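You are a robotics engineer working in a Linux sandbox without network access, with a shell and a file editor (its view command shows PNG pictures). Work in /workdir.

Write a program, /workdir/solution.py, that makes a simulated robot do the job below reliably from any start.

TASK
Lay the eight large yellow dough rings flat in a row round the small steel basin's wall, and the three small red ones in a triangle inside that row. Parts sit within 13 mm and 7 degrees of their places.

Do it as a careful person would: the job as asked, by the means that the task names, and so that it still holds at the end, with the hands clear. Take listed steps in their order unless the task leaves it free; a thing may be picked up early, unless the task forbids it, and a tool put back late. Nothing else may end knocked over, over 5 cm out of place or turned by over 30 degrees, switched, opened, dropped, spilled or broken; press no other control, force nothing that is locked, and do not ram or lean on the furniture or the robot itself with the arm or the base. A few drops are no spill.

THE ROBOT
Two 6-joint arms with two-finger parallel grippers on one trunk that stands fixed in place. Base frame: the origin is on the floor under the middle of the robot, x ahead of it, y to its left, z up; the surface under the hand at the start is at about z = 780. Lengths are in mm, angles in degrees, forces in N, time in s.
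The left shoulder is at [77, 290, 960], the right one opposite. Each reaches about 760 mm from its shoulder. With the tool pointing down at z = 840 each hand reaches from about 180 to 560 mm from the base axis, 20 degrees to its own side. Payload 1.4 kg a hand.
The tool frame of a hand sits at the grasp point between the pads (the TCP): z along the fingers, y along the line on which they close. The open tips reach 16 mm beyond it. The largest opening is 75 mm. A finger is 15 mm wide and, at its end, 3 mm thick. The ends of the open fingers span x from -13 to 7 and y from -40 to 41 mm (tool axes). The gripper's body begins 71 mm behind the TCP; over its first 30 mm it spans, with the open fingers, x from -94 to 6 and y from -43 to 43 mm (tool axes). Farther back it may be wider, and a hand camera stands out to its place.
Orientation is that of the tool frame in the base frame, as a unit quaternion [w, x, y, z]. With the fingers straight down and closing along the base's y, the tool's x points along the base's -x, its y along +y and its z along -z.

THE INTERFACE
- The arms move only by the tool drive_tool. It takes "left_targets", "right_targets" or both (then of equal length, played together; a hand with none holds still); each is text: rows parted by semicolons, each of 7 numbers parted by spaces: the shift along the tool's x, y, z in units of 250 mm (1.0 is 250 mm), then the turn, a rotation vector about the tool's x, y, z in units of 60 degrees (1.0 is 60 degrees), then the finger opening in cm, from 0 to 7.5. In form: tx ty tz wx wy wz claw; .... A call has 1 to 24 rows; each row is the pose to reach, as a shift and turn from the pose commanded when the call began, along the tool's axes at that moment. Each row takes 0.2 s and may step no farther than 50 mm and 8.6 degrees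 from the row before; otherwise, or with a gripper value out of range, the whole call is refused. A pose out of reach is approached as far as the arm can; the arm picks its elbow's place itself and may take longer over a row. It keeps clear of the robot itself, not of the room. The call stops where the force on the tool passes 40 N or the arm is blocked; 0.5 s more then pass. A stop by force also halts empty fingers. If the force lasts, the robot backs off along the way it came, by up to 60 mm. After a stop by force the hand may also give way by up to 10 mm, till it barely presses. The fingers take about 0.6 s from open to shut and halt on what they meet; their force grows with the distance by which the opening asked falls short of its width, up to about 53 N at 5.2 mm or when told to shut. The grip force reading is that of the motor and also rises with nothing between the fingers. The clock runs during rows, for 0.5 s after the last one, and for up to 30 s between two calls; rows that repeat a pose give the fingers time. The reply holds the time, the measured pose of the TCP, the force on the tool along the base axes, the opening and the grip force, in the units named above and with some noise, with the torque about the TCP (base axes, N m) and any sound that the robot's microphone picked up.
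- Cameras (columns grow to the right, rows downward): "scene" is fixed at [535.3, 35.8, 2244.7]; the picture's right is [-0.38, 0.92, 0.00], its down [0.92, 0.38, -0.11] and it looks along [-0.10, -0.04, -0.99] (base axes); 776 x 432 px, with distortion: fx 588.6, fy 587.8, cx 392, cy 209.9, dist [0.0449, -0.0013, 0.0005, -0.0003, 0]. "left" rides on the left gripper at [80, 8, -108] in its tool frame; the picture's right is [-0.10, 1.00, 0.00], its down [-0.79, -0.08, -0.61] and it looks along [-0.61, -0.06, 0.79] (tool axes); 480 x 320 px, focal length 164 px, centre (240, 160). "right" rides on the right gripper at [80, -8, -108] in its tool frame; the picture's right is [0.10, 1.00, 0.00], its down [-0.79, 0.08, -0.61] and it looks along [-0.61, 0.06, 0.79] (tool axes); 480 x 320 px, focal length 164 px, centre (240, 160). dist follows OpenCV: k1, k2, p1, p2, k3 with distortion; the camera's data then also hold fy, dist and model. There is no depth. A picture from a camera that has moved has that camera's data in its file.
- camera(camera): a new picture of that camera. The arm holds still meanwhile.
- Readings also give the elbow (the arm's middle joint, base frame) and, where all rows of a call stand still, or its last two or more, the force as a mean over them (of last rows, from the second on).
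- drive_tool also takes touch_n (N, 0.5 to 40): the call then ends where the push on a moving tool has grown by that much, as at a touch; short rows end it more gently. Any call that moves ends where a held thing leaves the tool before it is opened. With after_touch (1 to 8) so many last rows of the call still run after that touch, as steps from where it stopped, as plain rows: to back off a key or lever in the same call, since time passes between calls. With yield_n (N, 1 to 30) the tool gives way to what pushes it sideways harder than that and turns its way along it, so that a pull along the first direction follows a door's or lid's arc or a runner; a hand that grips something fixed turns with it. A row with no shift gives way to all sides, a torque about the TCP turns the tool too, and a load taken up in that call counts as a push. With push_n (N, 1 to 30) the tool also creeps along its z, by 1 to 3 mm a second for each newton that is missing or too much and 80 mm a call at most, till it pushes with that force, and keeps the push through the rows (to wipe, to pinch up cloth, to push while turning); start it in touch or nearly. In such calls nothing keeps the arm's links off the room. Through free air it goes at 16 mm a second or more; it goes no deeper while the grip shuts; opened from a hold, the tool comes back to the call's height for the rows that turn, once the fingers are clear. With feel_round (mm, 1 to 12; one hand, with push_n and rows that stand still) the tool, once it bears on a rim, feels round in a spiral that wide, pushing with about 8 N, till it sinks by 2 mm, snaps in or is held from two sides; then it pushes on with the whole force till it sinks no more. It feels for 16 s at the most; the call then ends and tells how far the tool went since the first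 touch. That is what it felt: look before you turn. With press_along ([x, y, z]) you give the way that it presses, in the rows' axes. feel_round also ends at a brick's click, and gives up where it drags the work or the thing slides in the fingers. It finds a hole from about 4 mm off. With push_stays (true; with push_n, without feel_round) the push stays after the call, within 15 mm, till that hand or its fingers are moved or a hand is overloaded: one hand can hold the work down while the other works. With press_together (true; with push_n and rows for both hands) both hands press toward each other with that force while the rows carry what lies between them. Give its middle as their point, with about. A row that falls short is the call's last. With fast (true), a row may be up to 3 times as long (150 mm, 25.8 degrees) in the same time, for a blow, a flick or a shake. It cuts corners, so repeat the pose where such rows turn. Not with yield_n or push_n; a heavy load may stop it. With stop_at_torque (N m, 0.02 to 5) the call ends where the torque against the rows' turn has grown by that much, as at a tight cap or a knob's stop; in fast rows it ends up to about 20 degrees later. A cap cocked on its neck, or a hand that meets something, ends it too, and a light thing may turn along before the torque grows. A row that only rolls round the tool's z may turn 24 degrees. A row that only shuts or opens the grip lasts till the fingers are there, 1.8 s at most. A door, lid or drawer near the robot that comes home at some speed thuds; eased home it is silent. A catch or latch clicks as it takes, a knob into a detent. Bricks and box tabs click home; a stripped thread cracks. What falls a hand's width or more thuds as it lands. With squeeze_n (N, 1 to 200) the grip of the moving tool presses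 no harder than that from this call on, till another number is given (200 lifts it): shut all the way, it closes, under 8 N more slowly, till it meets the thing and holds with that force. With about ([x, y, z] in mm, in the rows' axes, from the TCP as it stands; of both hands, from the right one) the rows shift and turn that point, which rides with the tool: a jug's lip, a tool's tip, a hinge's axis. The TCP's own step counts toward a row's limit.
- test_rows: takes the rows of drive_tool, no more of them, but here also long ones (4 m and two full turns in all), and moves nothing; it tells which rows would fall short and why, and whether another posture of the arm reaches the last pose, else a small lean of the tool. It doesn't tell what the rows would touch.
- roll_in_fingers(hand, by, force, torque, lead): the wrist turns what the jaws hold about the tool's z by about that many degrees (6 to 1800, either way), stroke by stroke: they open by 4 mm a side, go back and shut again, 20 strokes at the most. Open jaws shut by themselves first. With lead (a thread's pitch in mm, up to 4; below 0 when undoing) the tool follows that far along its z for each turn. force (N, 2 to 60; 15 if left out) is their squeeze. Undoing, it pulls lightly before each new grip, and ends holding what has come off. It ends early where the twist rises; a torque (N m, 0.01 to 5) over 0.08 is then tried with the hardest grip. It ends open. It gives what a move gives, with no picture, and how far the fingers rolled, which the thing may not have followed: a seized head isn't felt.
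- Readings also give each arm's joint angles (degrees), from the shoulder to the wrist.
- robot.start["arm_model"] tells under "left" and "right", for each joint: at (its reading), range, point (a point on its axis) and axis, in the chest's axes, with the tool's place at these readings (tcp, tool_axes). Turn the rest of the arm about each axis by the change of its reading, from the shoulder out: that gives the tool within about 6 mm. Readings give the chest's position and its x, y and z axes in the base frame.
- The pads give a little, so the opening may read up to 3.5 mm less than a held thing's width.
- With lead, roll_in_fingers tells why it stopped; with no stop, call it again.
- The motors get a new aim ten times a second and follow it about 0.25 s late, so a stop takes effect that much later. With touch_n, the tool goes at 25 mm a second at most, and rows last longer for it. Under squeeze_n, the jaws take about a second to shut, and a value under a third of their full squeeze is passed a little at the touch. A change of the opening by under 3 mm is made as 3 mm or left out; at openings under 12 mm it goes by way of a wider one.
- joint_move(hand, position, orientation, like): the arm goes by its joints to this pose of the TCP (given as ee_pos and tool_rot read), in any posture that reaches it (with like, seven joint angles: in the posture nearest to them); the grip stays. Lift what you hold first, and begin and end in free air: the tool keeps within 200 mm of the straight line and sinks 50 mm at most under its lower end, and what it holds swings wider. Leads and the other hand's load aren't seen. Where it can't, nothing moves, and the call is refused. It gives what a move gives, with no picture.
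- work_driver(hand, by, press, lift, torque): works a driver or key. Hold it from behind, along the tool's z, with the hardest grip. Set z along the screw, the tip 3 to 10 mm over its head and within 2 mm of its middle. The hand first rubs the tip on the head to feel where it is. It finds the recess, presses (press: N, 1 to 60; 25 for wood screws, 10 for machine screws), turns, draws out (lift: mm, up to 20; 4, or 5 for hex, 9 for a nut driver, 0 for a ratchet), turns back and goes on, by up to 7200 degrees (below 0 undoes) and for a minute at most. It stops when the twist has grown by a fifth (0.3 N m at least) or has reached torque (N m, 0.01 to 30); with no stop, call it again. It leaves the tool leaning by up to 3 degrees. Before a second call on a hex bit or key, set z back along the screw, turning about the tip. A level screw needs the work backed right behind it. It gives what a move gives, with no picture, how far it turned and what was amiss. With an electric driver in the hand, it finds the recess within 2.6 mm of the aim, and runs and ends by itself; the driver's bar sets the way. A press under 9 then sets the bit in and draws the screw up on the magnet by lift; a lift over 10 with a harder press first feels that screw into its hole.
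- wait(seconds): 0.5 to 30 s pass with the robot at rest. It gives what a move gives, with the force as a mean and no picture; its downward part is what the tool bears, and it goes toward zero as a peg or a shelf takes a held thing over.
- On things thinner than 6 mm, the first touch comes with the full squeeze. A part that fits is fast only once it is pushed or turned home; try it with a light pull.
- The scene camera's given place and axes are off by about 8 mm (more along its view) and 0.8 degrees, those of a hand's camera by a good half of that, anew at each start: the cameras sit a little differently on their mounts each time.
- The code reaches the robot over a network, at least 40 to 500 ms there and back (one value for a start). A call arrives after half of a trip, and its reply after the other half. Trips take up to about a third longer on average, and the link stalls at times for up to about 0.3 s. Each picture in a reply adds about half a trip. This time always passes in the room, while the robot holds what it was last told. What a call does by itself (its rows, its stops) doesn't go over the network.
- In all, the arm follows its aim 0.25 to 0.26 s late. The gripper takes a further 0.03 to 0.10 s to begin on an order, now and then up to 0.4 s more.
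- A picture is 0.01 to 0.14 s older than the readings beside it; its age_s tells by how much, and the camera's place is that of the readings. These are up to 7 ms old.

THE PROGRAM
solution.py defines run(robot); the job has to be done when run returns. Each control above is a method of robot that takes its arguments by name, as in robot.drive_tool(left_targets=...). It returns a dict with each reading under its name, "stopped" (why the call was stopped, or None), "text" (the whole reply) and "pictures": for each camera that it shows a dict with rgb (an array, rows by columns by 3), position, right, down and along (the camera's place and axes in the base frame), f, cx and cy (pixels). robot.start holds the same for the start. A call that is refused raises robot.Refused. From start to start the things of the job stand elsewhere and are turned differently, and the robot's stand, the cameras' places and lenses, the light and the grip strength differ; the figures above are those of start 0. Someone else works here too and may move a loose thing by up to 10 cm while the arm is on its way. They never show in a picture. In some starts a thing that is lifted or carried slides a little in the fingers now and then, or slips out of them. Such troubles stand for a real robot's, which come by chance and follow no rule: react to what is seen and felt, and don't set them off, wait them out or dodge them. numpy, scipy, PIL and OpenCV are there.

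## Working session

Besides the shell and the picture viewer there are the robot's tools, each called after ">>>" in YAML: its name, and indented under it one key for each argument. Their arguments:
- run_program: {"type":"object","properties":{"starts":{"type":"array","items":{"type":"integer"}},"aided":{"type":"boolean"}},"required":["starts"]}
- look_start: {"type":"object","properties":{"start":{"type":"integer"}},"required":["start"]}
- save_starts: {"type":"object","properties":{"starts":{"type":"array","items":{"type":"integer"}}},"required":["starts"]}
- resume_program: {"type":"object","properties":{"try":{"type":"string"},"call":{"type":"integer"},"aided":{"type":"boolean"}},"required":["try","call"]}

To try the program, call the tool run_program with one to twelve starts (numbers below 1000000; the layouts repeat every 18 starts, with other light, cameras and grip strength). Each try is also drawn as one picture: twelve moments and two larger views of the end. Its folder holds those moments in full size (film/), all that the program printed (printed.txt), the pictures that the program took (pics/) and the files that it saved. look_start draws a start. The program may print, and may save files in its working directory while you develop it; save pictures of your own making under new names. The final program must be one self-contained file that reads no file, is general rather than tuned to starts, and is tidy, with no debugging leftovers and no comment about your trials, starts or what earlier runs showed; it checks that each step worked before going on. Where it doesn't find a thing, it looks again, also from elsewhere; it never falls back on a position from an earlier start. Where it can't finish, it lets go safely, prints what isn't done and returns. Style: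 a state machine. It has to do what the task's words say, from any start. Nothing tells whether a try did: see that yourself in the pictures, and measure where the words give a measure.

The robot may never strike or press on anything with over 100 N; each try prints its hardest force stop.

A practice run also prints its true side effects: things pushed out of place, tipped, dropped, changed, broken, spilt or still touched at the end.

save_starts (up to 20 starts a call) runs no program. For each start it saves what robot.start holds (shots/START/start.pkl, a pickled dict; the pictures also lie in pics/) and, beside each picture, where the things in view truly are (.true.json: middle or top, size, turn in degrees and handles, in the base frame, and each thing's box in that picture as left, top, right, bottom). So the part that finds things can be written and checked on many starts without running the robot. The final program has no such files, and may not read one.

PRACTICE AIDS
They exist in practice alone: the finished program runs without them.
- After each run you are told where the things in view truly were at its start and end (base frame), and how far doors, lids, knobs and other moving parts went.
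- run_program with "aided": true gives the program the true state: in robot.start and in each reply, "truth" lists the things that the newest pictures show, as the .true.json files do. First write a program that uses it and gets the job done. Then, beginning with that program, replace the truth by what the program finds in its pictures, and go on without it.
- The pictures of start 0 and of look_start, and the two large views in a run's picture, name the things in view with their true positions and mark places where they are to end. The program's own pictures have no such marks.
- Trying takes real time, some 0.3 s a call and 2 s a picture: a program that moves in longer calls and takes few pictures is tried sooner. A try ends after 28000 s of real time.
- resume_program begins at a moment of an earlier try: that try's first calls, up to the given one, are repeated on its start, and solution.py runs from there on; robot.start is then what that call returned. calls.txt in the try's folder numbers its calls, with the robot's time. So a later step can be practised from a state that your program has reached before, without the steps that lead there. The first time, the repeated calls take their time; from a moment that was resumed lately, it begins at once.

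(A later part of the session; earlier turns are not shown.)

```bash
cd /workdir/dev && cat p4_job.py && cat p5_dbg.py
```

```text
# ---------------------------------------------------------------------------- the job

State = Enum("State", "SURVEY CALIBRATE SEARCH DECIDE APPROACH GRASP CARRY LAY INSPECT RECOVER FINISH DONE")
MOST_VISITS = {State.SURVEY: 70, State.CARRY: 80, State.INSPECT: 70, State.RECOVER: 20}
MOST_TRIES = 8                                # for each ring
LOW = 15.0                                    # the last look is taken from so far above
RELEASE = 4.0                                 # the fingers open so much wider than a ring


def match(seen, known):
    """Pair the things that a hand camera shows with known ones, allowing for a common shift."""
    pairs = [(a, b) for a in seen for b in known if a.kind == b.kind and apart(a.centre, b.centre) < 90]
    if not pairs:
        return []
    shifts = np.array([b.centre - a.centre for a, b in pairs])
    agree = apart(shifts[:, None], shifts) < 15
    best = np.argmax(agree.sum(1) - norm(shifts) / 40)
    return [pair for pair, fits in zip(pairs, agree[best]) if fits]


class Job:
    """The state machine: each state is a method that returns the next state."""

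    def __init__(self, robot):
        self.robot = robot
        self.arms = []
        self.arms += [Arm(robot, side, self.arms) for side in ("left", "right")]
        self.table = None
        self.transfer = None                  # the one under way
        self.rotation = self.target = None    # how and where its ring is to be set down
        self.tried_places = []
        self.searched = set()
        self.calibrated = self.verified = False

    def run(self):
        state, visits = State.SURVEY, Counter()
        while state is not State.DONE:
            visits[state] += 1
            if visits[state] > MOST_VISITS.get(state, np.inf):
                state = State.FINISH
            dbg("==", state.name)  #DBG
            try:
                state = getattr(self, state.name.lower())()
            except (Stopped, self.robot.Refused) as reason:
                print(f"{state.name.lower()} was cut short: {reason}")
                state = State.RECOVER

    # Finding things

    def survey(self):
        """With both arms out of the way, see what lies where."""
        for arm in self.arms:
            arm.park()
            arm.refit()
        for _ in range(3):
            view = View(self.robot.camera(camera="scene")["pictures"]["scene"])
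            basin = find_basin(view, Grid(*WORKSPACE), (30, 30, 1.5))
            if basin is not None:
                break
        else:
            basin = self.seek_basin()
        if basin is None:
            print("The basin is nowhere to be seen.")
            self.table = None
            return State.FINISH
        table = Table(view, at_height(basin, RIM_Z))
        if self.table:
            table.inherit(self.table)
        self.table = table
        dbg_table(table)  #DBG
        return State.DECIDE if self.calibrated else State.CALIBRATE

    def sweep(self):
        """Hand camera pictures of all the table within reach, each with a grid for its middle."""
        for arm in self.arms:
            inward = -np.sign(arm.kinematics.base[1])
            for azimuth, radius in ((35, 380), (30, 560), (0, 540), (0, 350), (-25, 380)):
                point = at_height(arm.kinematics.base + radius * heading(inward * azimuth), TABLE_Z)
                pose = viewpoint(arm, self.table, point, 0.0)
                if pose:
                    arm.travel(*pose)
                    yield arm.look(), Grid(point - 200, point + 200)
            arm.park()

    def seek_basin(self):
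        basins = (find_basin(view, grid, (30, 30, 5)) for view, grid in self.sweep())
        return next((basin for basin in basins if basin is not None), None)

    def search(self):
        """Look with the hand cameras for rings that the scene camera doesn't show."""
        table = self.table
        for view, grid in self.sweep():
            for ring in find_rings(view, grid, table.resting, (30, 30, 8), 30.0):
                near = any(other.kind == ring.kind and apart(other.centre, ring.centre) < 15 for other in table.rings)
                if table.lacks(ring.kind) and not near:
                    table.seat(ring, ring.normal)
                    table.rings.append(replace(ring, sightings=[]))
            if not any(map(table.lacks, COUNT)):
                break
        return State.SURVEY

    def calibrate(self):
        """Learn how each arm's readings and camera sit in the scene camera's frame."""
        table = self.table
        known = table.rings + [Ring("steel", table.basin)]
        for arm in self.arms:
            own = [ring.centre for ring in table.rings if ring.centre[1] * arm.kinematics.base[1] > 0]
            middle = np.mean(own, 0) if own else at_height(arm.kinematics.base + (380, 0, 0), BOARD_Z)
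            between = (middle + table.basin) / 2
            aims = (table.basin, 0), (middle, -60), (middle, 60), (between, 0), (between, -50), (between, 50)
            for count, (point, roll) in enumerate(aims):
                pose = viewpoint(arm, table, point, roll)
                if not pose or (count >= 4 and arm.knows_fingertips()):
                    continue
                if arm.opening < 75.0:
                    arm.open(75.0, 75.0)
                arm.travel(*pose)
                view, grid = arm.look(), Grid(point - 230, point + 230)
                if not arm.knows_fingertips():
                    arm.sight_fingertips(view)
                seen = find_rings(view, grid, table.resting, (30, 30, 30), 15.0)
                rim = find_basin(view, grid, (30, 30, 30))
                pairs = match(seen + ([] if rim is None else [Ring("steel", rim)]), known)
                for a, b in pairs:
                    arm.note(view, a.centre, b.centre)
                arm.fit_mount()
                arm.refit()
                dbg(arm.side, "seen", len(seen), "rim", rim, "pairs", len(pairs), "tips", [len(r) for r in arm.tip_rays.values()], "mount", arm.mount - arm.given_mount, "offsets", arm.offsets, arm.shift)  #DBG
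            arm.park()
        self.calibrated = True
        return State.SURVEY

    def look(self, arm):
        """A hand camera's picture, and the middle of the basin's rim if it is seen near its known place."""
        view, basin, rim = arm.look(), self.table.basin, None
        if apart(view.position, basin) < 260:
            rim = locate_basin(view, basin, 10.0, (6, 6, 3))
        if rim is None or apart(rim, basin) > 18:
            return view, None
        view.allow_for_glare(rim)
        return view, rim

    # Choosing

    def decide(self):
        """Choose the next transfer: the yellow row first, and rings astray in the basin before others."""
        table = self.table
        for kind in COUNT:
            places = table.free_places(kind)
            loose = [ring for ring in table.rings
                     if ring.kind == kind and not table.is_placed(ring) and ring.tries < MOST_TRIES]
            strays = [ring for ring in loose if table.holds(ring.centre)]
            outside = [ring for ring in loose if ring not in strays]
            choices = [([ring], place) for ring in strays for place in places + [None]]
            choices += [(outside, place) for place in places if outside]
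            for rings, place in choices:
                if place is None or table.roomiest(kind, place, rings[0])[1] > -3:
                    self.transfer = plan_transfer(self.arms, table, rings, place)
                    if self.transfer:
                        dbg_transfer(self.transfer, place)  #DBG
                        return State.APPROACH
            if places and table.lacks(kind) and kind not in self.searched:
                self.searched.add(kind)
                return State.SEARCH
            if places and loose and self.make_room(kind, places[0]):
                return State.DECIDE
        self.transfer = None
        return State.FINISH if self.verified else State.INSPECT

    def make_room(self, kind, place):
        """Mark the placed ring that crowds a place most for laying anew; tells whether there is one."""
        gaps = self.table.gaps(kind, place)[1:]
        crowding = [(gap, ring) for gap, ring in zip(gaps, self.table.rings)
                    if gap < 0 and self.table.is_placed(ring) and ring.tries < MOST_TRIES]
        if crowding:
            ring = min(crowding, key=lambda entry: entry[0])[1]
            ring.faulty = ring.examined = True
        return bool(crowding)

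    # Picking up

    def approach(self):
        """Hover over the ring and see how it lies; plan anew where that is not as was thought."""
        arm, ring = self.transfer.arm, self.transfer.ring
        ring.tries += 1
        arm.open(approach_opening(self.table, ring))
        for _ in range(4):
            grip, normal, height = self.transfer.grip, ring.normal, ring.centre[2]
            arm.hover(grip.position, grip.rotation)
            view, _ = self.look(arm)
            seen = locate_ring(view, ring, 15.0, (10, 10, 5))
            dbg_seen("hover", arm, ring, seen)  #DBG
            if seen is None:
                self.table.rings.remove(ring)
                break
            self.table.seat(ring, seen.normal)
            arm.note(view, seen.centre, ring.centre)
            arm.anchor(view, seen.centre, ring.centre, 0.7)
            ring.sightings = [(view, ring.centre)] + seen.sightings[1:]
            if angle_between(normal, ring.normal) < 6 and abs(height - ring.centre[2]) < 2:
                return State.GRASP
            self.transfer = plan_transfer([arm], self.table, [ring], self.transfer.place)
            if not self.transfer:
                break
            dbg_transfer(self.transfer, None)  #DBG
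        return State.SURVEY

    def grasp(self):
        """Lower the fingers on both sides of the ring, close them lightly and lift it."""
        arm, ring, grip = self.transfer.arm, self.transfer.ring, self.transfer.grip
        low = grip.position - LOW * grip.rotation[:, 2]
        arm.step(low, grip.rotation)
        view, _ = self.look(arm)
        seen = locate_ring(view, ring, 7.5, (5, 5, 3), 8.0)
        dbg_seen("low", arm, ring, seen)  #DBG
        if seen:
            arm.anchor(view, seen.centre, ring.centre, 0.4)
            arm.mend(low, grip.rotation, 3.0)
            if ring.tilt < 10:
                short = arm.touch_down(grip.position, grip.rotation)
            else:
                short = arm.step(grip.position - UP, grip.rotation, touching=True)[2]
            dbg("  down %.1f" % short, (arm.pose()[0] - grip.position) @ grip.rotation)  #DBG
            if short < 7:                     # else a finger stands on something
                arm.take(ring.in_tool(grip.position, grip.rotation))
                self.table.rings.remove(ring)
                self.tried_places, self.verified = [], False
                arm.refit()
                arm.rise()
                if arm.check_held(self.look(arm)[0]):
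                    return State.CARRY
                self.table.rings.append(replace(ring, examined=False))
        arm.let_go(approach_opening(self.table, ring))
        return State.SURVEY

    # Setting down

    def carry(self):
        """Bring the ring over its place."""
        arm, place = self.transfer.arm, self.transfer.place
        self.rotation = plan_drop(arm, self.table, place)
        if self.rotation is not None:
            dbg_drop(arm, self.table, place, self.rotation)  #DBG
            arm.hover(arm.over(place, self.rotation, 0), self.rotation)
            if self.line_up():
                return State.LAY
        return self.divert()

    def line_up(self):
        """Look at the place and its neighbours, and choose the very point; tells whether all is well."""
        arm, place, table = self.transfer.arm, self.transfer.place, self.table
        view, rim = self.look(arm)
        if not arm.check_held(view):
            raise Stopped("the ring is no longer in the fingers")
        if table.holds(place):
            dbg("  rim", None if rim is None else rim - table.basin)  #DBG
            if rim is None:
                return False
            arm.note(view, rim, table.basin)
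            arm.anchor(view, rim, table.basin, 0.7)
        seen = find_rings(view, Grid(place - 100, place + 100), table.resting, (6, 6, 1.5), 5.0)
        dbg_neighbours(table, seen)  #DBG
        table.take_in(seen)
        self.target, gap = table.roomiest(arm.held.kind, place)
        dbg("  target", self.target - place, "gap %.1f" % gap)  #DBG
        return gap > -4

    def divert(self):
        """The place can't be used: head for a spare spot on a board instead."""
        transfer, table = self.transfer, self.table
        self.tried_places.append(transfer.place)
        spots = [spot for spot in table.spare_spots(transfer.ring.kind) if not table.holds(spot)
                 and all(apart(spot, tried) > 30 for tried in self.tried_places)]
        if not spots:
            self.put_back()
            return State.SURVEY
        transfer.place = min(spots, key=lambda spot: apart(spot, transfer.ring.centre))
        transfer.arm.refit()
        return State.CARRY

    def lay(self):
        """Lower the ring, look once more, set it down and let go."""
        arm, rotation = self.transfer.arm, self.rotation
        arm.step(arm.over(self.target, rotation, LOW), rotation)
        if not self.line_up():
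            arm.rise()
            return self.divert()
        arm.mend(arm.over(self.target, rotation, LOW), rotation, 2.0)
        position = arm.over(self.target, rotation, 0)
        position[2] = self.target[2] - TUBE - (fingertips(arm.opening) @ rotation[2]).min()
        short = arm.touch_down(position, rotation)
        dbg("  laid %.1f" % short, arm.pose()[0] - position)  #DBG
        self.table.rings.append(Ring(arm.held.kind, self.target, tries=self.transfer.ring.tries))
        arm.let_go(arm.held.width + RELEASE)
        return State.INSPECT if self.table.holds(self.target) else State.SURVEY

    def put_back(self):
        """Set the held ring down where it was taken from."""
        arm, grip = self.transfer.arm, self.transfer.grip
        arm.refit()
        arm.hover(grip.position, grip.rotation)
        arm.step(grip.position + 3 * UP, grip.rotation, touching=True)
        arm.let_go(arm.held.width + RELEASE)

    # Checking

    def basin_views(self, arm, point):
        """Looks at a point in the basin: from where the hand is, if it is there, then from two sides."""
        if not arm.parked:
            yield self.look(arm)
        for roll in (-60, 60):
            pose = viewpoint(arm, self.table, at_height(point, FLOOR_Z), roll, 235.0)
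            if pose:
                arm.travel(*pose)
                yield self.look(arm)

    def inspect(self):
        """Check that the ring just laid and its neighbours lie flat; at the end, that all do."""
        table = self.table
        if self.transfer:
            arm, middle, radius = self.transfer.arm, self.target, 30
        else:
            arm = min(self.arms, key=lambda arm: apart(arm.kinematics.base, table.basin))
            middle, radius, self.verified = table.basin, RIM_RADIUS, True
        rings = [ring for ring in table.rings if apart(ring.centre, middle) < radius]
        seen = {ring: replace(ring, sightings=[]) for ring in rings}
        for view, rim in self.basin_views(arm, middle):
            if rim is not None:
                arm.anchor(view, rim, table.basin, 0.7)
            for ring in rings:
                seen[ring] = locate_ring(view, seen[ring], 7.5, (5, 5, 3), 20.0) or seen[ring]
                dbg_inspect(table, ring, seen[ring])  #DBG
            if self.transfer and all(ring.sightings and ring.tilt < 5 for ring in seen.values()):
                break
        for ring in rings:
            if not seen[ring].sightings:
                table.rings.remove(ring)
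            elif seen[ring].tilt > 6 and table.gaps(ring.kind, seen[ring].centre, ring).min() < 1:
                ring.faulty = True
                table.seat(ring, seen[ring].normal)
        return State.SURVEY

    def recover(self):
        """After a stop: get clear, and go on with the ring if it is still in the fingers."""
        for arm in self.arms:
            if arm.held and arm.check_held(self.look(arm)[0]):
                arm.rise()
                return self.divert()
            if not arm.parked:
                arm.let_go(arm.held.width + RELEASE if arm.held else arm.opening)
        return State.SURVEY

    def finish(self):
        """Leave the hands empty and clear, and say what is not done."""
        for arm in self.arms:
            try:
                if arm.held:
                    self.put_back()
                arm.park()
            except (Stopped, self.robot.Refused) as reason:
                print(f"The {arm.side} hand could not be brought clear: {reason}")
        missing = {kind: len(self.table.free_places(kind)) if self.table else count for kind, count in COUNT.items()}
        for kind, count in missing.items():
            if count:
                print(f"Not done: {count} of the {COUNT[kind]} {kind} rings are not flat in their places.")
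        if not any(missing.values()):
            print("All rings lie in their places." if self.verified else "The last check was not made.")
        return State.DONE


def run(robot):
    Job(robot).run()


# ---- development wrapper
import pickle, time, traceback
np.set_printoptions(precision=1, suppress=True, linewidth=200)
LIMIT = 1500
_L = {"log": [], "truth": {}, "clock": 0.0, "f": None, "t0": time.time()}

def dbg(*a):
    if _L["f"] is None: _L["f"] = open("dbg.txt", "w")
    if a and a[0] == "==": a = a + ("t=%.0f call=%d" % (_L["clock"], len(_L["log"])),)
    print(*a, file=_L["f"], flush=True)

def _true(kind, point):
    """True ring nearest to a table-frame point; returns it with its centre in the table frame."""
    off = _L.get("off")
    c = [x for x in _L["truth"].get("last", []) if "dough ring" in x["name"] and kind in x["name"]]
    if off is None or not c: return None
    x = min(c, key=lambda x: apart(off(np.array(x["centre"])), point))
    return off(np.array(x["centre"])), x["tilt"]

def dbg_table(t):
    T = _L["truth"].get("last", [])
    s = ""
    b = [x for x in T if "small steel basin" in x["name"]]
    if b:
        b = np.array(b[0]["centre"]); d = at_height(t.basin - b, 0)
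        B = np.array([x["centre"] for x in T if "dough ring" in x["name"]]); A = np.array([r.centre for r in t.rings])
        if "off" not in _L:
            D = apart(A[:, None], B + d); j = D.argmin(1); ok = D.min(1) < 25
            za, zb = A[ok, 0] + 1j * A[ok, 1], B[j[ok], 0] + 1j * B[j[ok], 1]
            k = np.linalg.lstsq(np.c_[zb, np.ones(len(zb))], za, rcond=None)[0]
            _L["off"] = lambda p: np.array([(k[0] * (p[0] + 1j * p[1]) + k[1]).real, (k[0] * (p[0] + 1j * p[1]) + k[1]).imag, p[2]])
            dbg("  scene scale %.4f turn %.2f" % (abs(k[0]), np.angle(k[0], deg=True)))
        s = "basin err %s TRUE " % (t.basin - _L["off"](b))[:2] + " ".join("r%.1f/a%.0f/z%.1f/t%.0f" % (apart(c, b), bearing(c - b), c[2], x["tilt"]) for x in T if "dough ring" in x["name"] for c in [np.array(x["centre"])] if apart(c, b) < 119)
    dbg("  table", t.basin[:2], len(t.rings), "placed", sum(map(t.is_placed, t.rings)), "phase", {k: round(float(v)) for k, v in t.phase.items()}, s)
    dbg("   in basin", " ".join("r%.1f/a%.0f%s" % (apart(r.centre, t.basin), bearing(r.centre - t.basin), "F" * r.faulty) for r in t.rings if t.holds(r.centre)))

def dbg_transfer(t, place):
    a = t.arm; j = a.solve(t.grip.position, t.grip.rotation); w = (a.kinematics.gearing @ j + a.kinematics.zero)[3:]
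    dbg("  transfer", a.side, t.ring.kind, t.ring.centre, "tilt %.0f" % t.ring.tilt, "->", t.place, "" if place is None or place is t.place else "RELAY", "cost %.1f" % t.cost, "slant %.0f" % np.degrees(np.arcsin(t.grip.normal[0])), "wrist", w, "tries", t.ring.tries)

def dbg_drop(arm, t, place, R):
    j = arm.solve(arm.over(place, R, 0), R); w = (arm.kinematics.gearing @ j + arm.kinematics.zero)[3:]
    dbg("  drop wrist", w, "closing vs radial %.0f" % ((bearing(R[:, 1]) - bearing(place - t.basin) + 90) % 180 - 90), "back vs inward %.0f" % angle_between(unit(at_height(R[:, 0], 0)), unit(at_height(place - t.basin, 0))), "ring tilt %.0f" % arm.held.carried(np.zeros(3), R).tilt, "clear wall %.1f rings %.1f" % _clear(arm, t, place, R))

def _clear(arm, t, place, R):
    p = arm.over(place, R, 0); pts = p + np.vstack([finger(GRIP[arm.held.kind], s).reshape(-1, 3) for s in (-1, 1)]) @ R.T
    return t.wall_distance(pts).min(), min([r.distance(pts).min() for r in t.rings] + [99])

def dbg_seen(tag, arm, ring, seen):
    x = _true(ring.kind, ring.centre)
    dbg(" ", tag, "NONE" if seen is None else "d %s tilt %.0f dir %.0f q %.2f" % (seen.centre - ring.centre, seen.tilt, bearing(seen.normal), seen.quality), "guess tilt %.0f dir %.0f" % (ring.tilt, bearing(ring.normal)), "" if x is None else "true d %s tilt %.0f" % (x[0] - ring.centre, x[1]))

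def dbg_held(arm, g, seen):
    p, R = arm.pose(); h = seen.in_tool(p, R) if seen else None
    x = _true(g.kind, g.carried(p, R).centre)
    dbg("  held", g.centre, np.degrees(np.arcsin(g.normal[:2])), "->", "NONE" if h is None else "d %s %s q %.2f" % (h.centre - g.centre, np.degrees(np.arcsin(h.normal[:2]) - np.arcsin(g.normal[:2])), seen.quality), "sq %.1f w %.1f" % (arm.squeeze, arm.width), "exp tilt %.0f" % g.carried(p, R).tilt, "" if x is None else "true d %s tilt %.0f" % ((x[0] - p) @ R - g.centre, x[1]))

def dbg_neighbours(t, seen):
    out = []
    for r in seen:
        x = _true(r.kind, r.centre); k = t.ring_at(r.kind, r.centre, 12)
        out.append("%s%s q%.1f" % ("NEW" if k is None else "", r.centre - (x[0] if x else k.centre if k else 0), r.quality))
    if out: dbg("  near", *out)

def dbg_inspect(t, ring, seen):
    x = _true(ring.kind, ring.centre); R = _L.get("job").rotation
    dbg("  inspect", ring.kind, "n", len(seen.sightings), "d", seen.centre - ring.centre, "tilt %.1f q %.2f gap %.1f" % (seen.tilt, seen.quality, t.gaps(ring.kind, seen.centre, ring).min()), "" if x is None else "true d %s (tool %s) tilt %.1f" % (x[0] - ring.centre, (x[0] - ring.centre) @ R, x[1]))

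class _Spy:
    def __init__(self, robot):
        self._r, self.start, self.Refused = robot, robot.start, robot.Refused
    def __getattr__(self, name):
        def call(**kw):
            r = getattr(self._r, name)(**kw)
            _L["clock"] = r.get("clock", _L["clock"])
            if r.get("truth"):
                T = r["truth"]; _L["truth"]["last"] = T.get("things", T) if isinstance(T, dict) else T
            _L["log"].append((name, kw, r))
            if name == "drive_tool" and len(_L["log"]) > 1:
                for sd in ("left", "right"):
                    t = kw.get(sd + "_targets")
                    if t and t.count(";") < 1 and float(t.split()[-1]) < 5.2 and "job" in _L and _L["job"].calibrated:
                        dbg("    stroke %.2f -> %.1f / %.1f" % (10 * float(t.split()[-1]), r[sd + "_gripper_width"], r[sd + "_gripper_force"]))
            if _L["clock"] > LIMIT: raise KeyError("dev limit")
            if r.get("stopped"): dbg("  STOPPED", name, r["stopped"])
            return r
        return call

def run(robot):
    try:
        _L["job"] = Job(_Spy(robot)); _L["job"].run()
    except Exception:
        dbg(traceback.format_exc()); print(traceback.format_exc()[-300:])
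    finally:
        print("clock %.0f calls %d real %.0f" % (_L["clock"], len(_L["log"]), time.time() - _L["t0"]))
        pickle.dump((robot.start, _L["log"]), open("log.pkl", "wb"))
```

```bash
cd /workdir/dev && cat p1_vision.py
```

```text
# ---------------------------------------------------------------------------- pictures

class View:
    """A picture with its camera's pose and the colour maps that the fits work on."""

    def __init__(self, picture):
        self.position = np.array(picture["position"], float)
        axes = np.array([picture["right"], picture["down"], picture["along"]], float).T
        self.axes = Rotation.from_matrix(axes).as_matrix()
        self.focal = np.array([picture["f"], picture.get("fy", picture["f"])])
        self.middle = np.array([picture["cx"], picture["cy"]]) - 0.5
        self.lens = np.array(picture.get("dist", np.zeros(5)), float)
        self.rgb = cv2.GaussianBlur(picture["rgb"].astype(np.float32), (0, 0), 0.7)
        r, g, b = self.rgb.transpose(2, 0, 1)
        self.yellowness = (g - b) / (g + 25)
        self.redness = (r - g) / (r + g + 25)
        cloth = (self.yellowness > 0.27) & (abs(self.redness) < 0.09) & (g > 60)
        self.cloth, self.cloth_chroma = 0.41, 85.0
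        if cloth.sum() > 2000:
            self.cloth, self.cloth_chroma = np.median(self.yellowness[cloth]), np.median((g - b)[cloth])
        not_red = np.clip((0.26 - self.redness) / 0.08, 0, 1)
        self.maps = {                         # each runs from 0 off the thing to 1 on it
            "yellow": np.clip((self.yellowness - self.cloth - 0.03) / 0.16, 0, 1) * not_red,
            "red": np.clip((self.redness - 0.26) / 0.2, 0, 1),
            "steel": np.clip((self.cloth - 0.06 - self.yellowness) / (self.cloth - 0.12), 0, 1),
        }

    def project(self, points):
        local = (points - self.position) @ self.axes
        u = local[..., :2] / np.maximum(local[..., 2:], 1.0)
        if self.lens.any():
            k1, k2, p1, p2, k3 = self.lens
            x, y = u[..., 0], u[..., 1]
            r2 = x * x + y * y
            k = 1 + r2 * (k1 + r2 * (k2 + r2 * k3))
            u = np.stack([x * k + 2 * p1 * x * y + p2 * (r2 + 2 * x * x),
                          y * k + 2 * p2 * x * y + p1 * (r2 + 2 * y * y)], -1)
        return u * self.focal + self.middle

    def pixels_per_mm(self, point):
        return self.focal[0] / max((point - self.position) @ self.axes[:, 2], 20.0)

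    def sample(self, image, pixels):
        """Values of an image at pixels; NaN outside the picture and where it is hidden."""
        return ndimage.map_coordinates(image, [pixels[..., 1], pixels[..., 0]], order=1, cval=np.nan)

    def hull(self, points, margin):
        """The pixels in the convex hull of these points, and within a margin round it."""
        mask = np.zeros(self.rgb.shape[:2], np.uint8)
        pixels = np.clip(self.project(points.reshape(-1, 3)), -5000, 5000)
        cv2.fillConvexPoly(mask, cv2.convexHull(np.int32(np.round(pixels))), 1)
        return cv2.dilate(mask, np.ones((2 * margin + 1,) * 2, np.uint8)) > 0

    def hide(self, points, margin=2):
        """Leave the hull of these points out of all fits."""
        hidden = self.hull(points, margin)
        for image in self.maps.values():
            image[hidden] = np.nan

    def allow_for_glare(self, rim):
        """Inside the basin, where glare makes them pale, tell the rings by any strong colour."""
        inside = self.hull(rim + (RIM_RADIUS - 8) * spokes(UP, 36), 0)
        r, g, b = self.rgb.transpose(2, 0, 1)
        for kind, chroma in (("yellow", g - b - np.maximum(r - g - 30, 0)), ("red", r - g)):
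            strong = np.clip((chroma / self.cloth_chroma - 0.4) / 0.4, 0, 1)
            self.maps[kind] = np.maximum(self.maps[kind], inside * strong)

    def unsquashed(self, centre, axis, ratio):
        """The view in which a thing that is squashed along an axis has its own shape again."""
        squash = np.eye(3) + (ratio - 1) * np.outer(axis, axis)
        view = copy(self)
        view.position, view.axes = centre + np.linalg.solve(squash, self.position - centre), squash @ self.axes
        return view


class Grid:
    """A level grid of cells on which pictures are seen from straight above."""
    CELL = 2.0

    def __init__(self, low, high):
        self.low = np.array(low[:2], float)
        x, y = (np.arange(a, b, self.CELL) for a, b in zip(low[:2], high[:2]))
        self.xy = np.stack(np.meshgrid(x, y, indexing="ij"), -1)

    def resample(self, view, image, z):
        points = np.dstack([self.xy, np.full(self.xy.shape[:2], z)])
        return view.sample(image, view.project(points))

    def band_mean(self, values, inner, outer):
        """Round each cell: the mean of the seen values in an annulus, and the share seen."""
        n = int(outer / self.CELL) + 1
        r = self.CELL * np.hypot(*np.mgrid[-n:n + 1, -n:n + 1])
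        kernel = ((r >= inner) & (r <= outer)).astype(np.float32)
        total, seen = (cv2.filter2D(a.astype(np.float32), -1, kernel / kernel.sum(),
                                    borderType=cv2.BORDER_CONSTANT)
                       for a in (np.nan_to_num(values), np.isfinite(values)))
        return total / np.maximum(seen, 0.05), seen

    def peaks(self, score, least, spacing):
        """The places of the local maxima, best first."""
        size = 2 * int(spacing / self.CELL) + 1
        top = (score >= ndimage.maximum_filter(score, size)) & (score > least)
        return self.xy[top][np.argsort(-score[top])]

    def look_up(self, values, points):
        cell = np.round((points[..., :2] - self.low) / self.CELL).astype(int)
        cell = np.clip(cell, 0, np.array(values.shape) - 1)
        return values[cell[..., 0], cell[..., 1]]


WORKSPACE = ((140.0, -740.0), (860.0, 760.0))


def outline(eye, centre, normal, radius, tube, count):
    """Points on a torus's outer, then inner outline, with their outward and lengthwise directions."""
    out = spokes(normal, count)
    strand, along = centre + radius * out, np.cross(normal, out)
    side = unit(np.cross(strand - eye, along)) * np.sign((eye - centre) @ normal)
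    return (np.vstack([strand + tube * side, strand - tube * side]),
            np.vstack([side, -side]), np.vstack([along, along]), strand)


def trace_edges(view, kind, centre, normal, reach):
    """Search up to reach pixels across a modelled outline for the edge in the picture.

    Returns the outline's points, the edge's offsets from them (pixels, outward), how a
    shift of each point changes its offset, which edges were found and which were in view.
    """
    shape = (RIM_RADIUS, RIM_TUBE, 120) if kind == "steel" else (RADIUS[kind], TUBE, 40)
    points, outward, along, strand = outline(view.position, centre, normal, *shape)
    rays = unit(points - view.position)
    if kind == "steel":
        visible = np.arange(len(points)) < len(strand)
    else:
        visible = norm(np.cross(rays[:, None], strand - view.position)).min(1) > TUBE - 0.4
    visible &= (points - view.position) @ view.axes[:, 2] > 25
    pixels = view.project(points)
    slopes = np.stack([(view.project(points + 0.1 * e) - pixels) / 0.1 for e in np.eye(3)], -1)
    tangent = unit(np.einsum("nij,nj->ni", slopes, along))
    across = np.column_stack([tangent[:, 1], -tangent[:, 0]])
    across *= np.sign(np.einsum("ni,nij,nj->n", across, slopes, outward))[:, None]

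    steps = np.arange(-reach - 1.5, reach + 1.6, 0.5)
    profile = view.sample(view.maps[kind], pixels[:, None] + steps[:, None] * across[:, None])
    visible &= np.isfinite(profile[:, abs(steps) < 1.6]).all(1)
    fall = np.nan_to_num(profile[:, :-4] - profile[:, 4:])
    steps = steps[2:-2]
    best = np.argmax((fall * (1 - 0.3 * (steps / reach) ** 2))[:, 1:-1], 1) + 1
    a, b, c = (fall[np.arange(len(fall)), best + i] for i in (-1, 0, 1))
    found = visible & (b > 0.25)
    offsets = steps[best] + np.clip(0.25 * (a - c) / np.minimum(a - 2 * b + c, -1e-3), -0.75, 0.75)
    return points, offsets, np.einsum("ni,nij->nj", across, slopes), found, visible


def fit_outline(kind, sightings, normal, spread, tilt_spread, capture=4.0):
    """Fit one normal, and a centre for each (view, centre) sighting, to the edges seen.

    spread (mm; along x, y, z) and tilt_spread tell how well the guess is known, capture
    how far off its outline may be.  Returns the centres, the normal, and for each
    sighting the share of the visible outline that fits and the share that is visible.
    """
    views = [view for view, _ in sightings]
    guess = np.array([centre for _, centre in sightings], float)
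    centres, first_normal, count = guess.copy(), normal, len(views)
    swell = np.zeros(count)                   # blur makes an outline seem wider, in pixels
    stiffness = np.r_[np.tile(np.r_[1 / np.asarray(spread, float), 2.0], count),
                      np.full(3, 1 / np.radians(tilt_spread))] ** 2
    for part in (1.0, 0.8, 0.6, 0.4, 0.3, 0.3, 0.3):
        error = np.r_[np.column_stack([guess - centres, -swell]).ravel(), np.cross(normal, first_normal)]
        matrix, pull = np.diag(stiffness), stiffness * error
        quality, seen = [], []
        for i, view in enumerate(views):
            scale = view.pixels_per_mm(centres[i])
            reach = max(1.5, np.ceil(2 * part * capture * scale) / 2)
            points, offsets, slopes, found, visible = trace_edges(view, kind, centres[i], normal, reach)
            misfit = offsets - swell[i]
            rows = np.zeros((len(points), len(pull)))
            rows[:, 4 * i:4 * i + 3], rows[:, 4 * i + 3] = slopes, 1.0
            rows[:, -3:] = np.cross(points - centres[i], slopes)
            weights = found / (1 + (misfit / (0.35 * reach)) ** 2)
            matrix += rows.T @ (rows * weights[:, None])
            pull += rows.T @ (misfit * weights)
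            fits = found * np.exp(-(misfit / (0.6 + 0.4 * scale)) ** 2)
            quality.append(fits.sum() / max(visible.sum(), 1))
            seen.append(visible.mean() * (2 if kind == "steel" else 1))
        step = np.linalg.solve(matrix, pull)
        centres += step[:-3].reshape(count, 4)[:, :3]
        swell += step[3:-3:4]
        normal = turn(step[-3:]) @ normal
    return centres, normal, quality, seen


def leanings(normal):
    """A normal and others that lean from it by up to 45 degrees."""
    leant = [np.cos(a) * normal + np.sin(a) * spokes(normal, n)
             for a, n in ((np.radians(15), 6), (np.radians(30), 10), (np.radians(45), 14))]
    return np.vstack([normal, *leant])


def likely_poses(view, kind, centre, normal, search):
    """Coarse search round a guess: the best few (centre, normal) with unlike normals."""
    steps = np.linspace(-search, search, 2 * int(search / 2.5) + 1)
    axes = spokes(normal, 4)[:2]
    shifts = np.stack(np.meshgrid(steps, steps), -1).reshape(-1, 2) @ axes
    moved = (view.project(centre + shifts) - view.project(centre))[:, None]
    poses = []
    for leant in leanings(normal):
        flanks, _, _, strand = outline(view.position, centre, leant, RADIUS[kind], TUBE + 4, 20)
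        values = view.sample(view.maps[kind], view.project(np.vstack([strand, flanks])) + moved)
        on, outside, inside = np.split(values, 3, axis=1)
        contrast = on - 0.4 * outside - 0.6 * inside
        score = np.nansum(contrast, 1) / np.maximum(np.isfinite(contrast).sum(1), 11)
        poses.append((score.max(), centre + shifts[np.argmax(score)], leant))
    poses.sort(key=lambda pose: -pose[0])
    chosen = []
    for score, place, leant in poses:
        if score > max(0.2, 0.7 * poses[0][0]) and all(angle_between(leant, n) > 25 for _, n in chosen):
            chosen.append((place, leant))
    return chosen[:3]


def locate_ring(view, guess, search, spread, tilt_spread=40.0):
    """The ring near a guess, fitted to this view and to the guess's earlier sightings, or None."""
    best, best_score = None, 0.0
    for centre, normal in likely_poses(view, guess.kind, guess.centre, guess.normal, search):
        sightings = [(view, centre)] + guess.sightings
        centres, normal, quality, seen = fit_outline(guess.kind, sightings, normal, spread, tilt_spread)
        score = np.mean(quality) - 0.002 * angle_between(normal, guess.normal)
        if quality[0] > 0.5 and seen[0] > 0.35 and score > best_score:
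            fitted = [(v, c) for (v, _), c in zip(sightings, centres)]
            best, best_score = Ring(guess.kind, centres[0], normal, quality[0], fitted), score
    return best


def find_rings(view, grid, resting, spread, tilt_spread):
    """All rings on a part of the table, the surest first; resting(kind, point) tells how one would lie."""
    rings = []
    for kind, radius in RADIUS.items():
        values = grid.resample(view, view.maps[kind], TABLE_Z + 12)
        on, seen = grid.band_mean(values, radius - 4, radius + 4)
        hole, _ = grid.band_mean(values, 0, radius - 8)
        labels, count = ndimage.label(values > 0.5)
        blobs = [grid.xy[labels == label] for label in range(1, count + 1)]
        blobs = [cells for cells in blobs if 0.3 < len(cells) * grid.CELL ** 2 / (4 * np.pi * radius * TUBE) < 1.8]
        found = []
        for seed in [*grid.peaks((on - hole) * (seen > 0.4), 0.25, 12), *(cells.mean(0) for cells in blobs)]:
            guess = resting(kind, seed)
            if all(apart(guess.centre, ring.centre) > 10 for ring in found):
                found += filter(None, [locate_ring(view, guess, 7.5, spread, tilt_spread)])
        for cells in blobs:                   # from afar, a leaning ring may show no hole
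            guess = resting(kind, cells.mean(0))
            if (view.pixels_per_mm(guess.centre) * (radius - TUBE) < 5
                    and abs(norm(cells - cells.mean(0)).max() - radius - TUBE) < 5):
                found.append(guess)
        for ring in sorted(found, key=lambda ring: -ring.quality):
            if all(other.kind != kind or apart(ring.centre, other.centre) > 10 for other in rings):
                rings.append(ring)
    return rings


def locate_basin(view, guess, capture, spread):
    """The middle of the basin's rim near a guess, or None."""
    centres, _, quality, seen = fit_outline("steel", [(view, guess)], UP, spread, 0.7, capture)
    return centres[0] if quality[0] > 0.45 and quality[0] * seen[0] > 0.1 else None


def find_basin(view, grid, spread):
    values = grid.resample(view, view.maps["steel"], RIM_Z)
    edge = RIM_RADIUS + RIM_TUBE
    wall, seen = grid.band_mean(values, edge - 9, edge - 2)
    around, _ = grid.band_mean(values, edge + 2, edge + 9)
    for seed in grid.peaks((wall - around) * (seen > 0.4), 0.35, 40)[:3]:
        centre = locate_basin(view, at_height(seed, RIM_Z), 8.0, spread)
        if centre is not None:
            return centre
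    return None


def find_fingertip(view, bare, point):
    """The direction to the fingertip near a point, or None; bare shows what is behind it."""
    left, top = np.round(view.project(point)).astype(int) - (20, 16)
    window = np.s_[top:top + 38, left:left + 41]
    front, back = (v.rgb[window][..., :2].mean(-1) for v in (view, bare))
    contrast = back - np.percentile(front[-8:], 15)
    cover = np.clip(((back - front) / np.maximum(contrast, 10) - 0.15) / 0.7, 0, 1)
    labels, _ = ndimage.label(cover > 0.5)
    if not labels[-12:].any():
        return None
    cover *= ndimage.binary_dilation(labels == np.bincount(labels[-12:].ravel())[1:].argmax() + 1, iterations=3)
    width = cover.sum(1)
    row = int(np.argmax(width >= 1.8))        # half the width of the blunt end, whatever the blur
    if not 3 <= row < 30:
        return None
    column = np.average(np.arange(41), weights=cover[row - 1:row + 2].sum(0))
    if contrast[row - 3:row + 5, max(int(column) - 4, 0):int(column) + 6].min() < 25:
        return None
    pixel = (left + column, top + row - (width[row] - 1.8) / (width[row] - width[row - 1]))
    return unit(view.axes @ np.r_[(pixel - view.middle) / view.focal, 1])
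```

```bash
cd /workdir/dev && cat p3_plan.py; cat xc_head.py; ls ../runs | tail -30
```

```text
# ---------------------------------------------------------------------------- the table

def opened(mask, size):
    """A mask without its parts that are narrower than so many cells."""
    return ndimage.binary_opening(mask, np.ones((size, size)))


def cells_of(mask):
    return np.argwhere(mask)[:, ::-1].astype(np.int32)


class Table:
    """What a scene picture shows: the basin, the boards, the rings and any other things."""

    def __init__(self, view, basin):
        self.basin = basin                    # the middle of its rim
        self.phase = dict.fromkeys(COUNT, 0.0)            # how the row and the triangle are turned
        grid = self.grid = Grid(*WORKSPACE)
        yellowness, redness, light = (np.nan_to_num(grid.resample(view, image, BOARD_Z))
                                      for image in (view.yellowness, view.redness, view.rgb[..., 1]))
        cloth = (yellowness > view.cloth - 0.13) & (abs(redness) < 0.1)
        redness -= np.median(redness[cloth])
        cloth &= (redness > -0.03) | (light > 0.8 * np.median(light[cloth]))
        top = np.zeros(cloth.shape, np.uint8)
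        cv2.fillConvexPoly(top, cv2.convexHull(cells_of(opened(cloth, 7))), 1)
        covered = (top == 1) & ~cloth & (apart(grid.xy, basin[:2]) > RIM_RADIUS + 10) & (redness < 0.3)

        wood = opened(covered & (redness > 0.04) & (yellowness < view.cloth - 0.1), 4)
        grain = ndimage.gaussian_gradient_magnitude(light, 1) / (light + 1)
        labels, count = ndimage.label(wood)
        boards = np.zeros(wood.shape, np.uint8)
        for label in range(1, count + 1):
            part = labels == label
            box = cv2.minAreaRect(cells_of(part))
            plain = np.median(grain[part]) < 0.032
            if plain and min(box[1]) * grid.CELL > 60 and part.sum() > 0.45 * np.prod(box[1]):
                cv2.fillConvexPoly(boards, np.int32(np.round(16 * cv2.boxPoints(box))), 1, shift=4)
        outside, inside = (ndimage.distance_transform_edt(boards == value) for value in (0, 1))
        self.off_board = ndimage.gaussian_filter((outside - inside) * grid.CELL, 1.5)
        others = opened(covered & (self.off_board > 8), 15) | (light == 0)      # or what is out of sight
        self.others = ndimage.binary_dilation(others, iterations=12)

        self.rings = []
        view.allow_for_glare(basin)
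        for ring in find_rings(view, grid, self.resting, (30, 30, 1.5), 6.0):
            if self.lacks(ring.kind):
                self.rings.append(self.resting(ring.kind, ring.centre))

    def inherit(self, earlier):
        """Take over what was known of the rings that have not moved, or that this picture misses."""
        for old in earlier.rings:
            ring = self.ring_at(old.kind, old.centre, 18)
            if ring:
                ring.tries = max(ring.tries, old.tries)
                if old.examined and apart(ring.centre, old.centre) < 8:
                    ring.centre[2], ring.normal = old.centre[2], old.normal
                    ring.examined, ring.faulty = True, old.faulty
            elif self.lacks(old.kind):
                self.rings.append(old)
        for kind, phase in earlier.phase.items():
            centres = [ring.centre for ring in self.rings if ring.kind == kind and self.holds(ring.centre)]
            self.phase[kind] = max([phase] + [bearing(centre - self.basin) for centre in centres], key=lambda turned:
                                   sum(apart(self.places(kind, turned), c).min() < TOLERANCE for c in centres))

    def take_in(self, seen):
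        """Bring the rings up to date with those that a hand camera has seen."""
        for ring in seen:
            known = self.ring_at(ring.kind, ring.centre, 12)
            if known:
                known.centre = at_height(ring.centre, known.centre[2])
            else:
                self.rings.append(self.resting(ring.kind, ring.centre))

    def ring_at(self, kind, point, within):
        return next((ring for ring in self.rings if ring.kind == kind and apart(ring.centre, point) < within), None)

    def lacks(self, kind):
        return sum(ring.kind == kind for ring in self.rings) < COUNT[kind]

    def holds(self, point):
        """Whether a point lies over the basin."""
        return apart(point, self.basin) < RIM_RADIUS

    def resting(self, kind, point):
        """A ring as it would lie at a point: flat, or leaning on a board's edge."""
        point = at_height(point, TABLE_Z + TUBE)
        beyond = self.grid.look_up(self.off_board, point)
        if self.holds(point):
            return Ring(kind, at_height(point, FLOOR_Z + TUBE))
        if beyond < 0:
            return Ring(kind, at_height(point, BOARD_Z + TUBE))
        if beyond > RADIUS[kind] + 2:
            return Ring(kind, point)
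        around = spokes(UP, 12)
        away = unit(self.grid.look_up(self.off_board, point + 8 * around) @ around)
        lean = np.arctan2(BOARD_Z - TABLE_Z, RADIUS[kind] + beyond)
        return Ring(kind, point + UP * RADIUS[kind] * np.sin(lean), UP * np.cos(lean) + away * np.sin(lean))

    def seat(self, ring, normal):
        """Set how a ring leans, and with that how high its middle lies."""
        by_edge = abs(self.grid.look_up(self.off_board, ring.centre)) < ring.width / 2 + 4
        propped = by_edge or self.gaps(ring.kind, ring.centre, ring).min() < 0
        if angle_between(normal, UP) < 10 or not propped:
            ring.normal, base = UP, self.height(ring.centre + 8 * spokes(UP, 4)).max()
        else:
            ring.normal, base = normal, self.height(ring.centre + ring.radius * unit(at_height(normal, 0)))
        ring.centre = at_height(ring.centre, base + TUBE + ring.radius * norm(ring.normal[:2]))
        ring.examined = True

    def height(self, points):
        """Of the floor, board or cloth under points."""
        outside = np.where(self.grid.look_up(self.off_board, points) < 3, BOARD_Z, TABLE_Z)
        return np.where(self.holds(points), FLOOR_Z, outside)

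    def wall_distance(self, points):
        """From points to the basin's wall, taken in a section through its middle."""
        foot, top = np.array([FLOOR_RADIUS + RIM_TUBE, FLOOR_Z]), np.array([RIM_RADIUS, RIM_Z])
        offset = np.stack([apart(points, self.basin), points[..., 2]], -1) - foot
        part = np.clip(offset @ (top - foot) / np.sum((top - foot) ** 2), 0, 1)
        return norm(offset - part[..., None] * (top - foot)) - RIM_TUBE

    def places(self, kind, phase=None):
        """Where the rings of a kind belong."""
        angles = (self.phase[kind] if phase is None else phase) + 360 * np.arange(COUNT[kind]) / COUNT[kind]
        return at_height(self.basin, FLOOR_Z + TUBE) + PATTERN[kind] * heading(angles)

    def is_placed(self, ring):
        return not ring.faulty and apart(self.places(ring.kind), ring.centre).min() < TOLERANCE

    def free_places(self, kind):
        """The places that still want a ring, the farthest from the robot first."""
        placed = [ring for ring in self.rings if ring.kind == kind and self.is_placed(ring)]
        free = [place for place in self.places(kind) if all(apart(place, ring.centre) > TOLERANCE for ring in placed)]
        return sorted(free, key=lambda place: -norm(place[:2]))

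    def gaps(self, kind, points, but=None):
        """For a ring at each point: its gap to the basin's wall (first) and to each other ring."""
        outer = RADIUS[kind] + TUBE
        wall = np.where(self.holds(points), FLOOR_RADIUS - outer - apart(points, self.basin), 50.0)
        return np.array([wall] + [apart(points, ring.centre) - outer - ring.radius - TUBE
                                  for ring in self.rings if ring is not but])

    def roomiest(self, kind, place, but=None):
        """The point near a place that leaves a ring room all round, and its least gap."""
        steps = np.arange(-6, 6.1, 0.5)
        shifts = corners((steps, steps, [0]))
        shifts = shifts[norm(shifts) <= 6]
        gaps = self.gaps(kind, place + shifts, but)
        best = np.argmin(excess(1 - gaps[0], 1) + excess(3 - gaps[1:], 1).sum(0) + excess(norm(shifts), 2))
        return place + shifts[best], gaps[:, best].min()

    def spare_spots(self, kind, but=None):
        """Points on the bare boards and in the basin where a ring can be laid aside."""
        cells = self.grid.xy[::12, ::12][self.off_board[::12, ::12] < -RADIUS[kind] - 8]
        spots = [at_height(cell, BOARD_Z + TUBE) for cell in cells]
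        spots += [at_height(self.basin, FLOOR_Z + TUBE) + shift
                  for shift in np.vstack([np.zeros(3), 30 * spokes(UP, 6), 60 * spokes(UP, 12)])]
        return [spot for spot in spots if self.gaps(kind, spot, but).min() > 8]


# ---------------------------------------------------------------------------- planning

DETOUR_COST = 6.0                             # of laying a ring down on the way
CLOSING, SLANT, _ = corners((np.arange(0, 360, 6), np.arange(-45, 46, 5), [0])).T
POSTURES = about(2, CLOSING) @ about(1, SLANT) @ DOWNWARD     # all with the fingertips level


@dataclass
class Grips:
    """Ways for a hand to hold a ring across its width; each field has one entry for each way."""
    rotation: np.ndarray
    position: np.ndarray
    normal: np.ndarray                        # the ring's normal in the tool frame
    cost: np.ndarray

    def __getitem__(self, index):
        return Grips(*(values[index] for values in vars(self).values()))

    def best(self, count):
        order = np.argsort(self.cost)[:count]
        return self[order[np.isfinite(self.cost[order])]]


def approach_opening(table, ring):
    return ring.width + (8 if table.holds(ring.centre) else 16)


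def find_grips(arm, table, ring, picking, but, pinch_x=PINCH_X):
    """The ways to take a ring where it lies, or to lay one there; but is the ring that moves."""
    rotation = turn(unit(np.cross(UP, ring.normal)) * np.radians(ring.tilt)) @ POSTURES
    opening = approach_opening(table, ring) if picking else GRIP[ring.kind] + 3

    # The fingers go as far past the middle of the strand as the surface under them lets them.
    ends = np.vstack([fingertips(opening), fingertips(GRIP[ring.kind])]) - (pinch_x, 0, TIP_Z)
    ends = ring.centre + ends @ rotation.swapaxes(1, 2)
    surface = np.maximum(table.height(ends), ring.centre[2] - TUBE if ring.tilt < 10 else TABLE_Z)
    depth = np.minimum((ends[..., 2] - surface).min(1) / np.maximum(-rotation[:, 2, 2], 0.1), 6.0)
    position = ring.centre - rotation[:, :, 0] * pinch_x - rotation[:, :, 2] * (TIP_Z - depth)[:, None]

    normal = ring.normal @ rotation
    cost = excess(angle_between(-rotation[:, :, 2], UP), 30)
    if picking:
        cost += excess(abs(SLANT), 35) + excess(4 - depth, 2)
        cost += excess(angle_between(normal, unit(arm.mount - FINGERTIP)) - 45, 14)
    cost[depth < (0.5 if picking else -3)] = np.inf
    above = position + (TRAVEL_Z + TUBE - ring.centre[2]) * UP
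    cost += np.maximum(arm.strain(position, rotation), arm.strain(above, rotation))
    grips = Grips(rotation, position, normal, cost).best(600)

    hand = np.vstack([finger(opening, -1).reshape(-1, 3), finger(opening, 1).reshape(-1, 3),
                      corners(BODY), corners(CAMERA), corners(WRIST)])
    points = grips.position[:, None] + hand @ grips.rotation.swapaxes(1, 2)
    tips, upper = points[:, hand[:, 2] > -10], points[:, hand[:, 2] < -10]
    clear = (upper[..., 2] - table.height(upper)).min(1)
    if apart(ring.centre, table.basin) < RIM_RADIUS + 150:
        clear = np.minimum(clear, table.wall_distance(points).min(1))
    for other in table.rings:
        if other is not but and apart(other.centre, ring.centre) < 100:
            clear = np.minimum(clear, other.distance(tips).min(1))
    over_others = table.grid.look_up(table.others, points[:, ::4]).sum(1)
    grips.cost += np.where(clear > 0, excess(7 - clear, 2.5), np.inf) + np.sqrt(4 * over_others)
    return grips.best(300)


def pair_up(picks, drops):
    """The cheapest pick for any of the drops, and that cost; a ring keeps its slant in the fingers."""
    if not len(picks.cost) or not len(drops.cost):
        return None, np.inf
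    slant = np.degrees(np.arccos(np.clip(picks.normal @ drops.normal.T, -1, 1)))
    cost = picks.cost[:, None] + drops.cost + np.where(slant < 42, excess(slant, 12), np.inf)
    best = np.argmin(cost.min(1))
    return picks[best], cost[best].min()


@dataclass
class Transfer:
    """A ring's way to a place."""
    arm: Arm
    ring: Ring
    place: np.ndarray
    grip: Grips
    cost: float


def cheapest(transfers):
    best = min(transfers, key=lambda transfer: transfer.cost, default=None)
    return best if best and np.isfinite(best.cost) else None


def plan_transfer(arms, table, rings, place):
    """The best transfer of one of these rings to a place, or to a spot on the way there; or None.

    With place None, the ring is only to be laid aside.
    """
    kind, moved = rings[0].kind, rings[0] if len(rings) == 1 else None
    picks = {(arm, ring): find_grips(arm, table, ring, True, ring) for arm in arms for ring in rings}

    def grips_at(point, picking):
        return {arm: find_grips(arm, table, Ring(kind, point), picking, moved) for arm in arms}

    def transfers_to(point, drops, extra):
        for (arm, ring), ways in picks.items():
            grip, cost = pair_up(ways, drops[arm])
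            yield Transfer(arm, ring, point, grip, cost + extra + 2 * ring.tries * (moved is None))

    options = []
    if place is not None:
        drops = grips_at(place, False)
        options = list(transfers_to(place, drops, 0.0))
        if cheapest(options) and cheapest(options).cost < DETOUR_COST + 1:
            return cheapest(options)
    spots = [spot for spot in table.spare_spots(kind, moved) if all(apart(spot, r.centre) > 20 for r in rings)]
    spots = [spot for spot in spots if place is not None or not table.holds(spot)]
    shared = sorted(spots, key=lambda spot: max(apart(spot, arm.kinematics.base) for arm in arms))[:6]
    for spot in shared + sorted(spots, key=lambda spot: apart(spot, rings[0].centre))[:3]:
        onward = 0.0
        if place is not None:
            onward = min(pair_up(ways, drops[arm])[1] for arm, ways in grips_at(spot, True).items())
        options += transfers_to(spot, grips_at(spot, False), onward + DETOUR_COST)
    return cheapest(options)


def plan_drop(arm, table, place):
    """The tool's axes for laying the held ring flat at a place, or None."""
    drops = find_grips(arm, table, Ring(arm.held.kind, place), False, None, arm.held.centre[0])
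    drops.cost += excess(angle_between(drops.normal, arm.held.normal), 12)
    return next(iter(drops.best(1).rotation), None)


def viewpoint(arm, table, point, roll, distance=270.0):
    """A pose from which the hand camera sees a point just beyond the fingers, or None."""
    pitch, yaw, turned = corners((np.arange(-40, 21, 5), np.arange(-30, 31, 10), roll + np.arange(-60, 61, 20))).T
    rotation = posture(bearing(point - arm.kinematics.base), pitch, yaw, turned)
    sight = arm.mount + distance * arm.mount_axes @ unit(np.array([0, -0.27, 1]))
    position = point - rotation @ sight
    slant = angle_between(rotation @ (arm.mount - sight), UP)
    cost = arm.strain(position, rotation) + excess(slant, 20) + excess(abs(turned - roll), 25) + excess(abs(yaw), 25)
    lowest = position[:, 2] + (rotation[:, 2] @ fingertips(75.0).T).min(1)
    cost[(lowest < TRAVEL_Z) | (apart(position, arm.kinematics.base) < 200)] = np.inf
    if table:
        hand = position[:, None] + np.vstack([corners(BODY), corners(CAMERA)]) @ rotation.swapaxes(1, 2)
        cost += table.grid.look_up(table.others, hand).sum(1)
    best = np.argmin(cost)
    return (position[best], rotation[best]) if np.isfinite(cost[best]) else None

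import pickle
np.set_printoptions(precision=2, suppress=True, linewidth=200, sign=' ')
def dbg(*a): pass
def dbg_held(*a): pass
OUT = open("out.txt", "w")
def P(*a): print(*a, file=OUT, flush=True)
class R0:
    def __init__(s, robot, run):
        s._r = robot; s.start = dict(pickle.load(open(f"/workdir/runs/{run}/log.pkl", "rb"))[0]); s.Refused = robot.Refused
        s.start.update({k: v for k, v in robot.start.items() if k not in ("pictures", "arm_model")}); s.last = robot.start
    def __getattr__(s, n):
        def call(**kw):
            s.last = getattr(s._r, n)(**kw); return s.last
        return call
def setup(robot, run, side):
    rb = R0(robot, run); arms = []; arms += [Arm(rb, s, arms) for s in ("left", "right")]
    a = arms[side == "right"]
    a.open(70.0); a.follow([a.solve(a.pose()[0] + 70 * UP, a.pose()[1])]); a.park()
    return rb, a
009_start5
009_start8
010_start5
010_start8
011_start5
011_start7
012_start5
013_start5
014_start5
015_start5
016_start5
017_start5
018_start11
018_start14
018_start5
018_start7
019_start7
020_start7
021_start11
022_start7
023_start7
024_start7
025_start11
026_start11
027_start11
028_start11
029_start11
030_start11
031_start11
032_start11
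```

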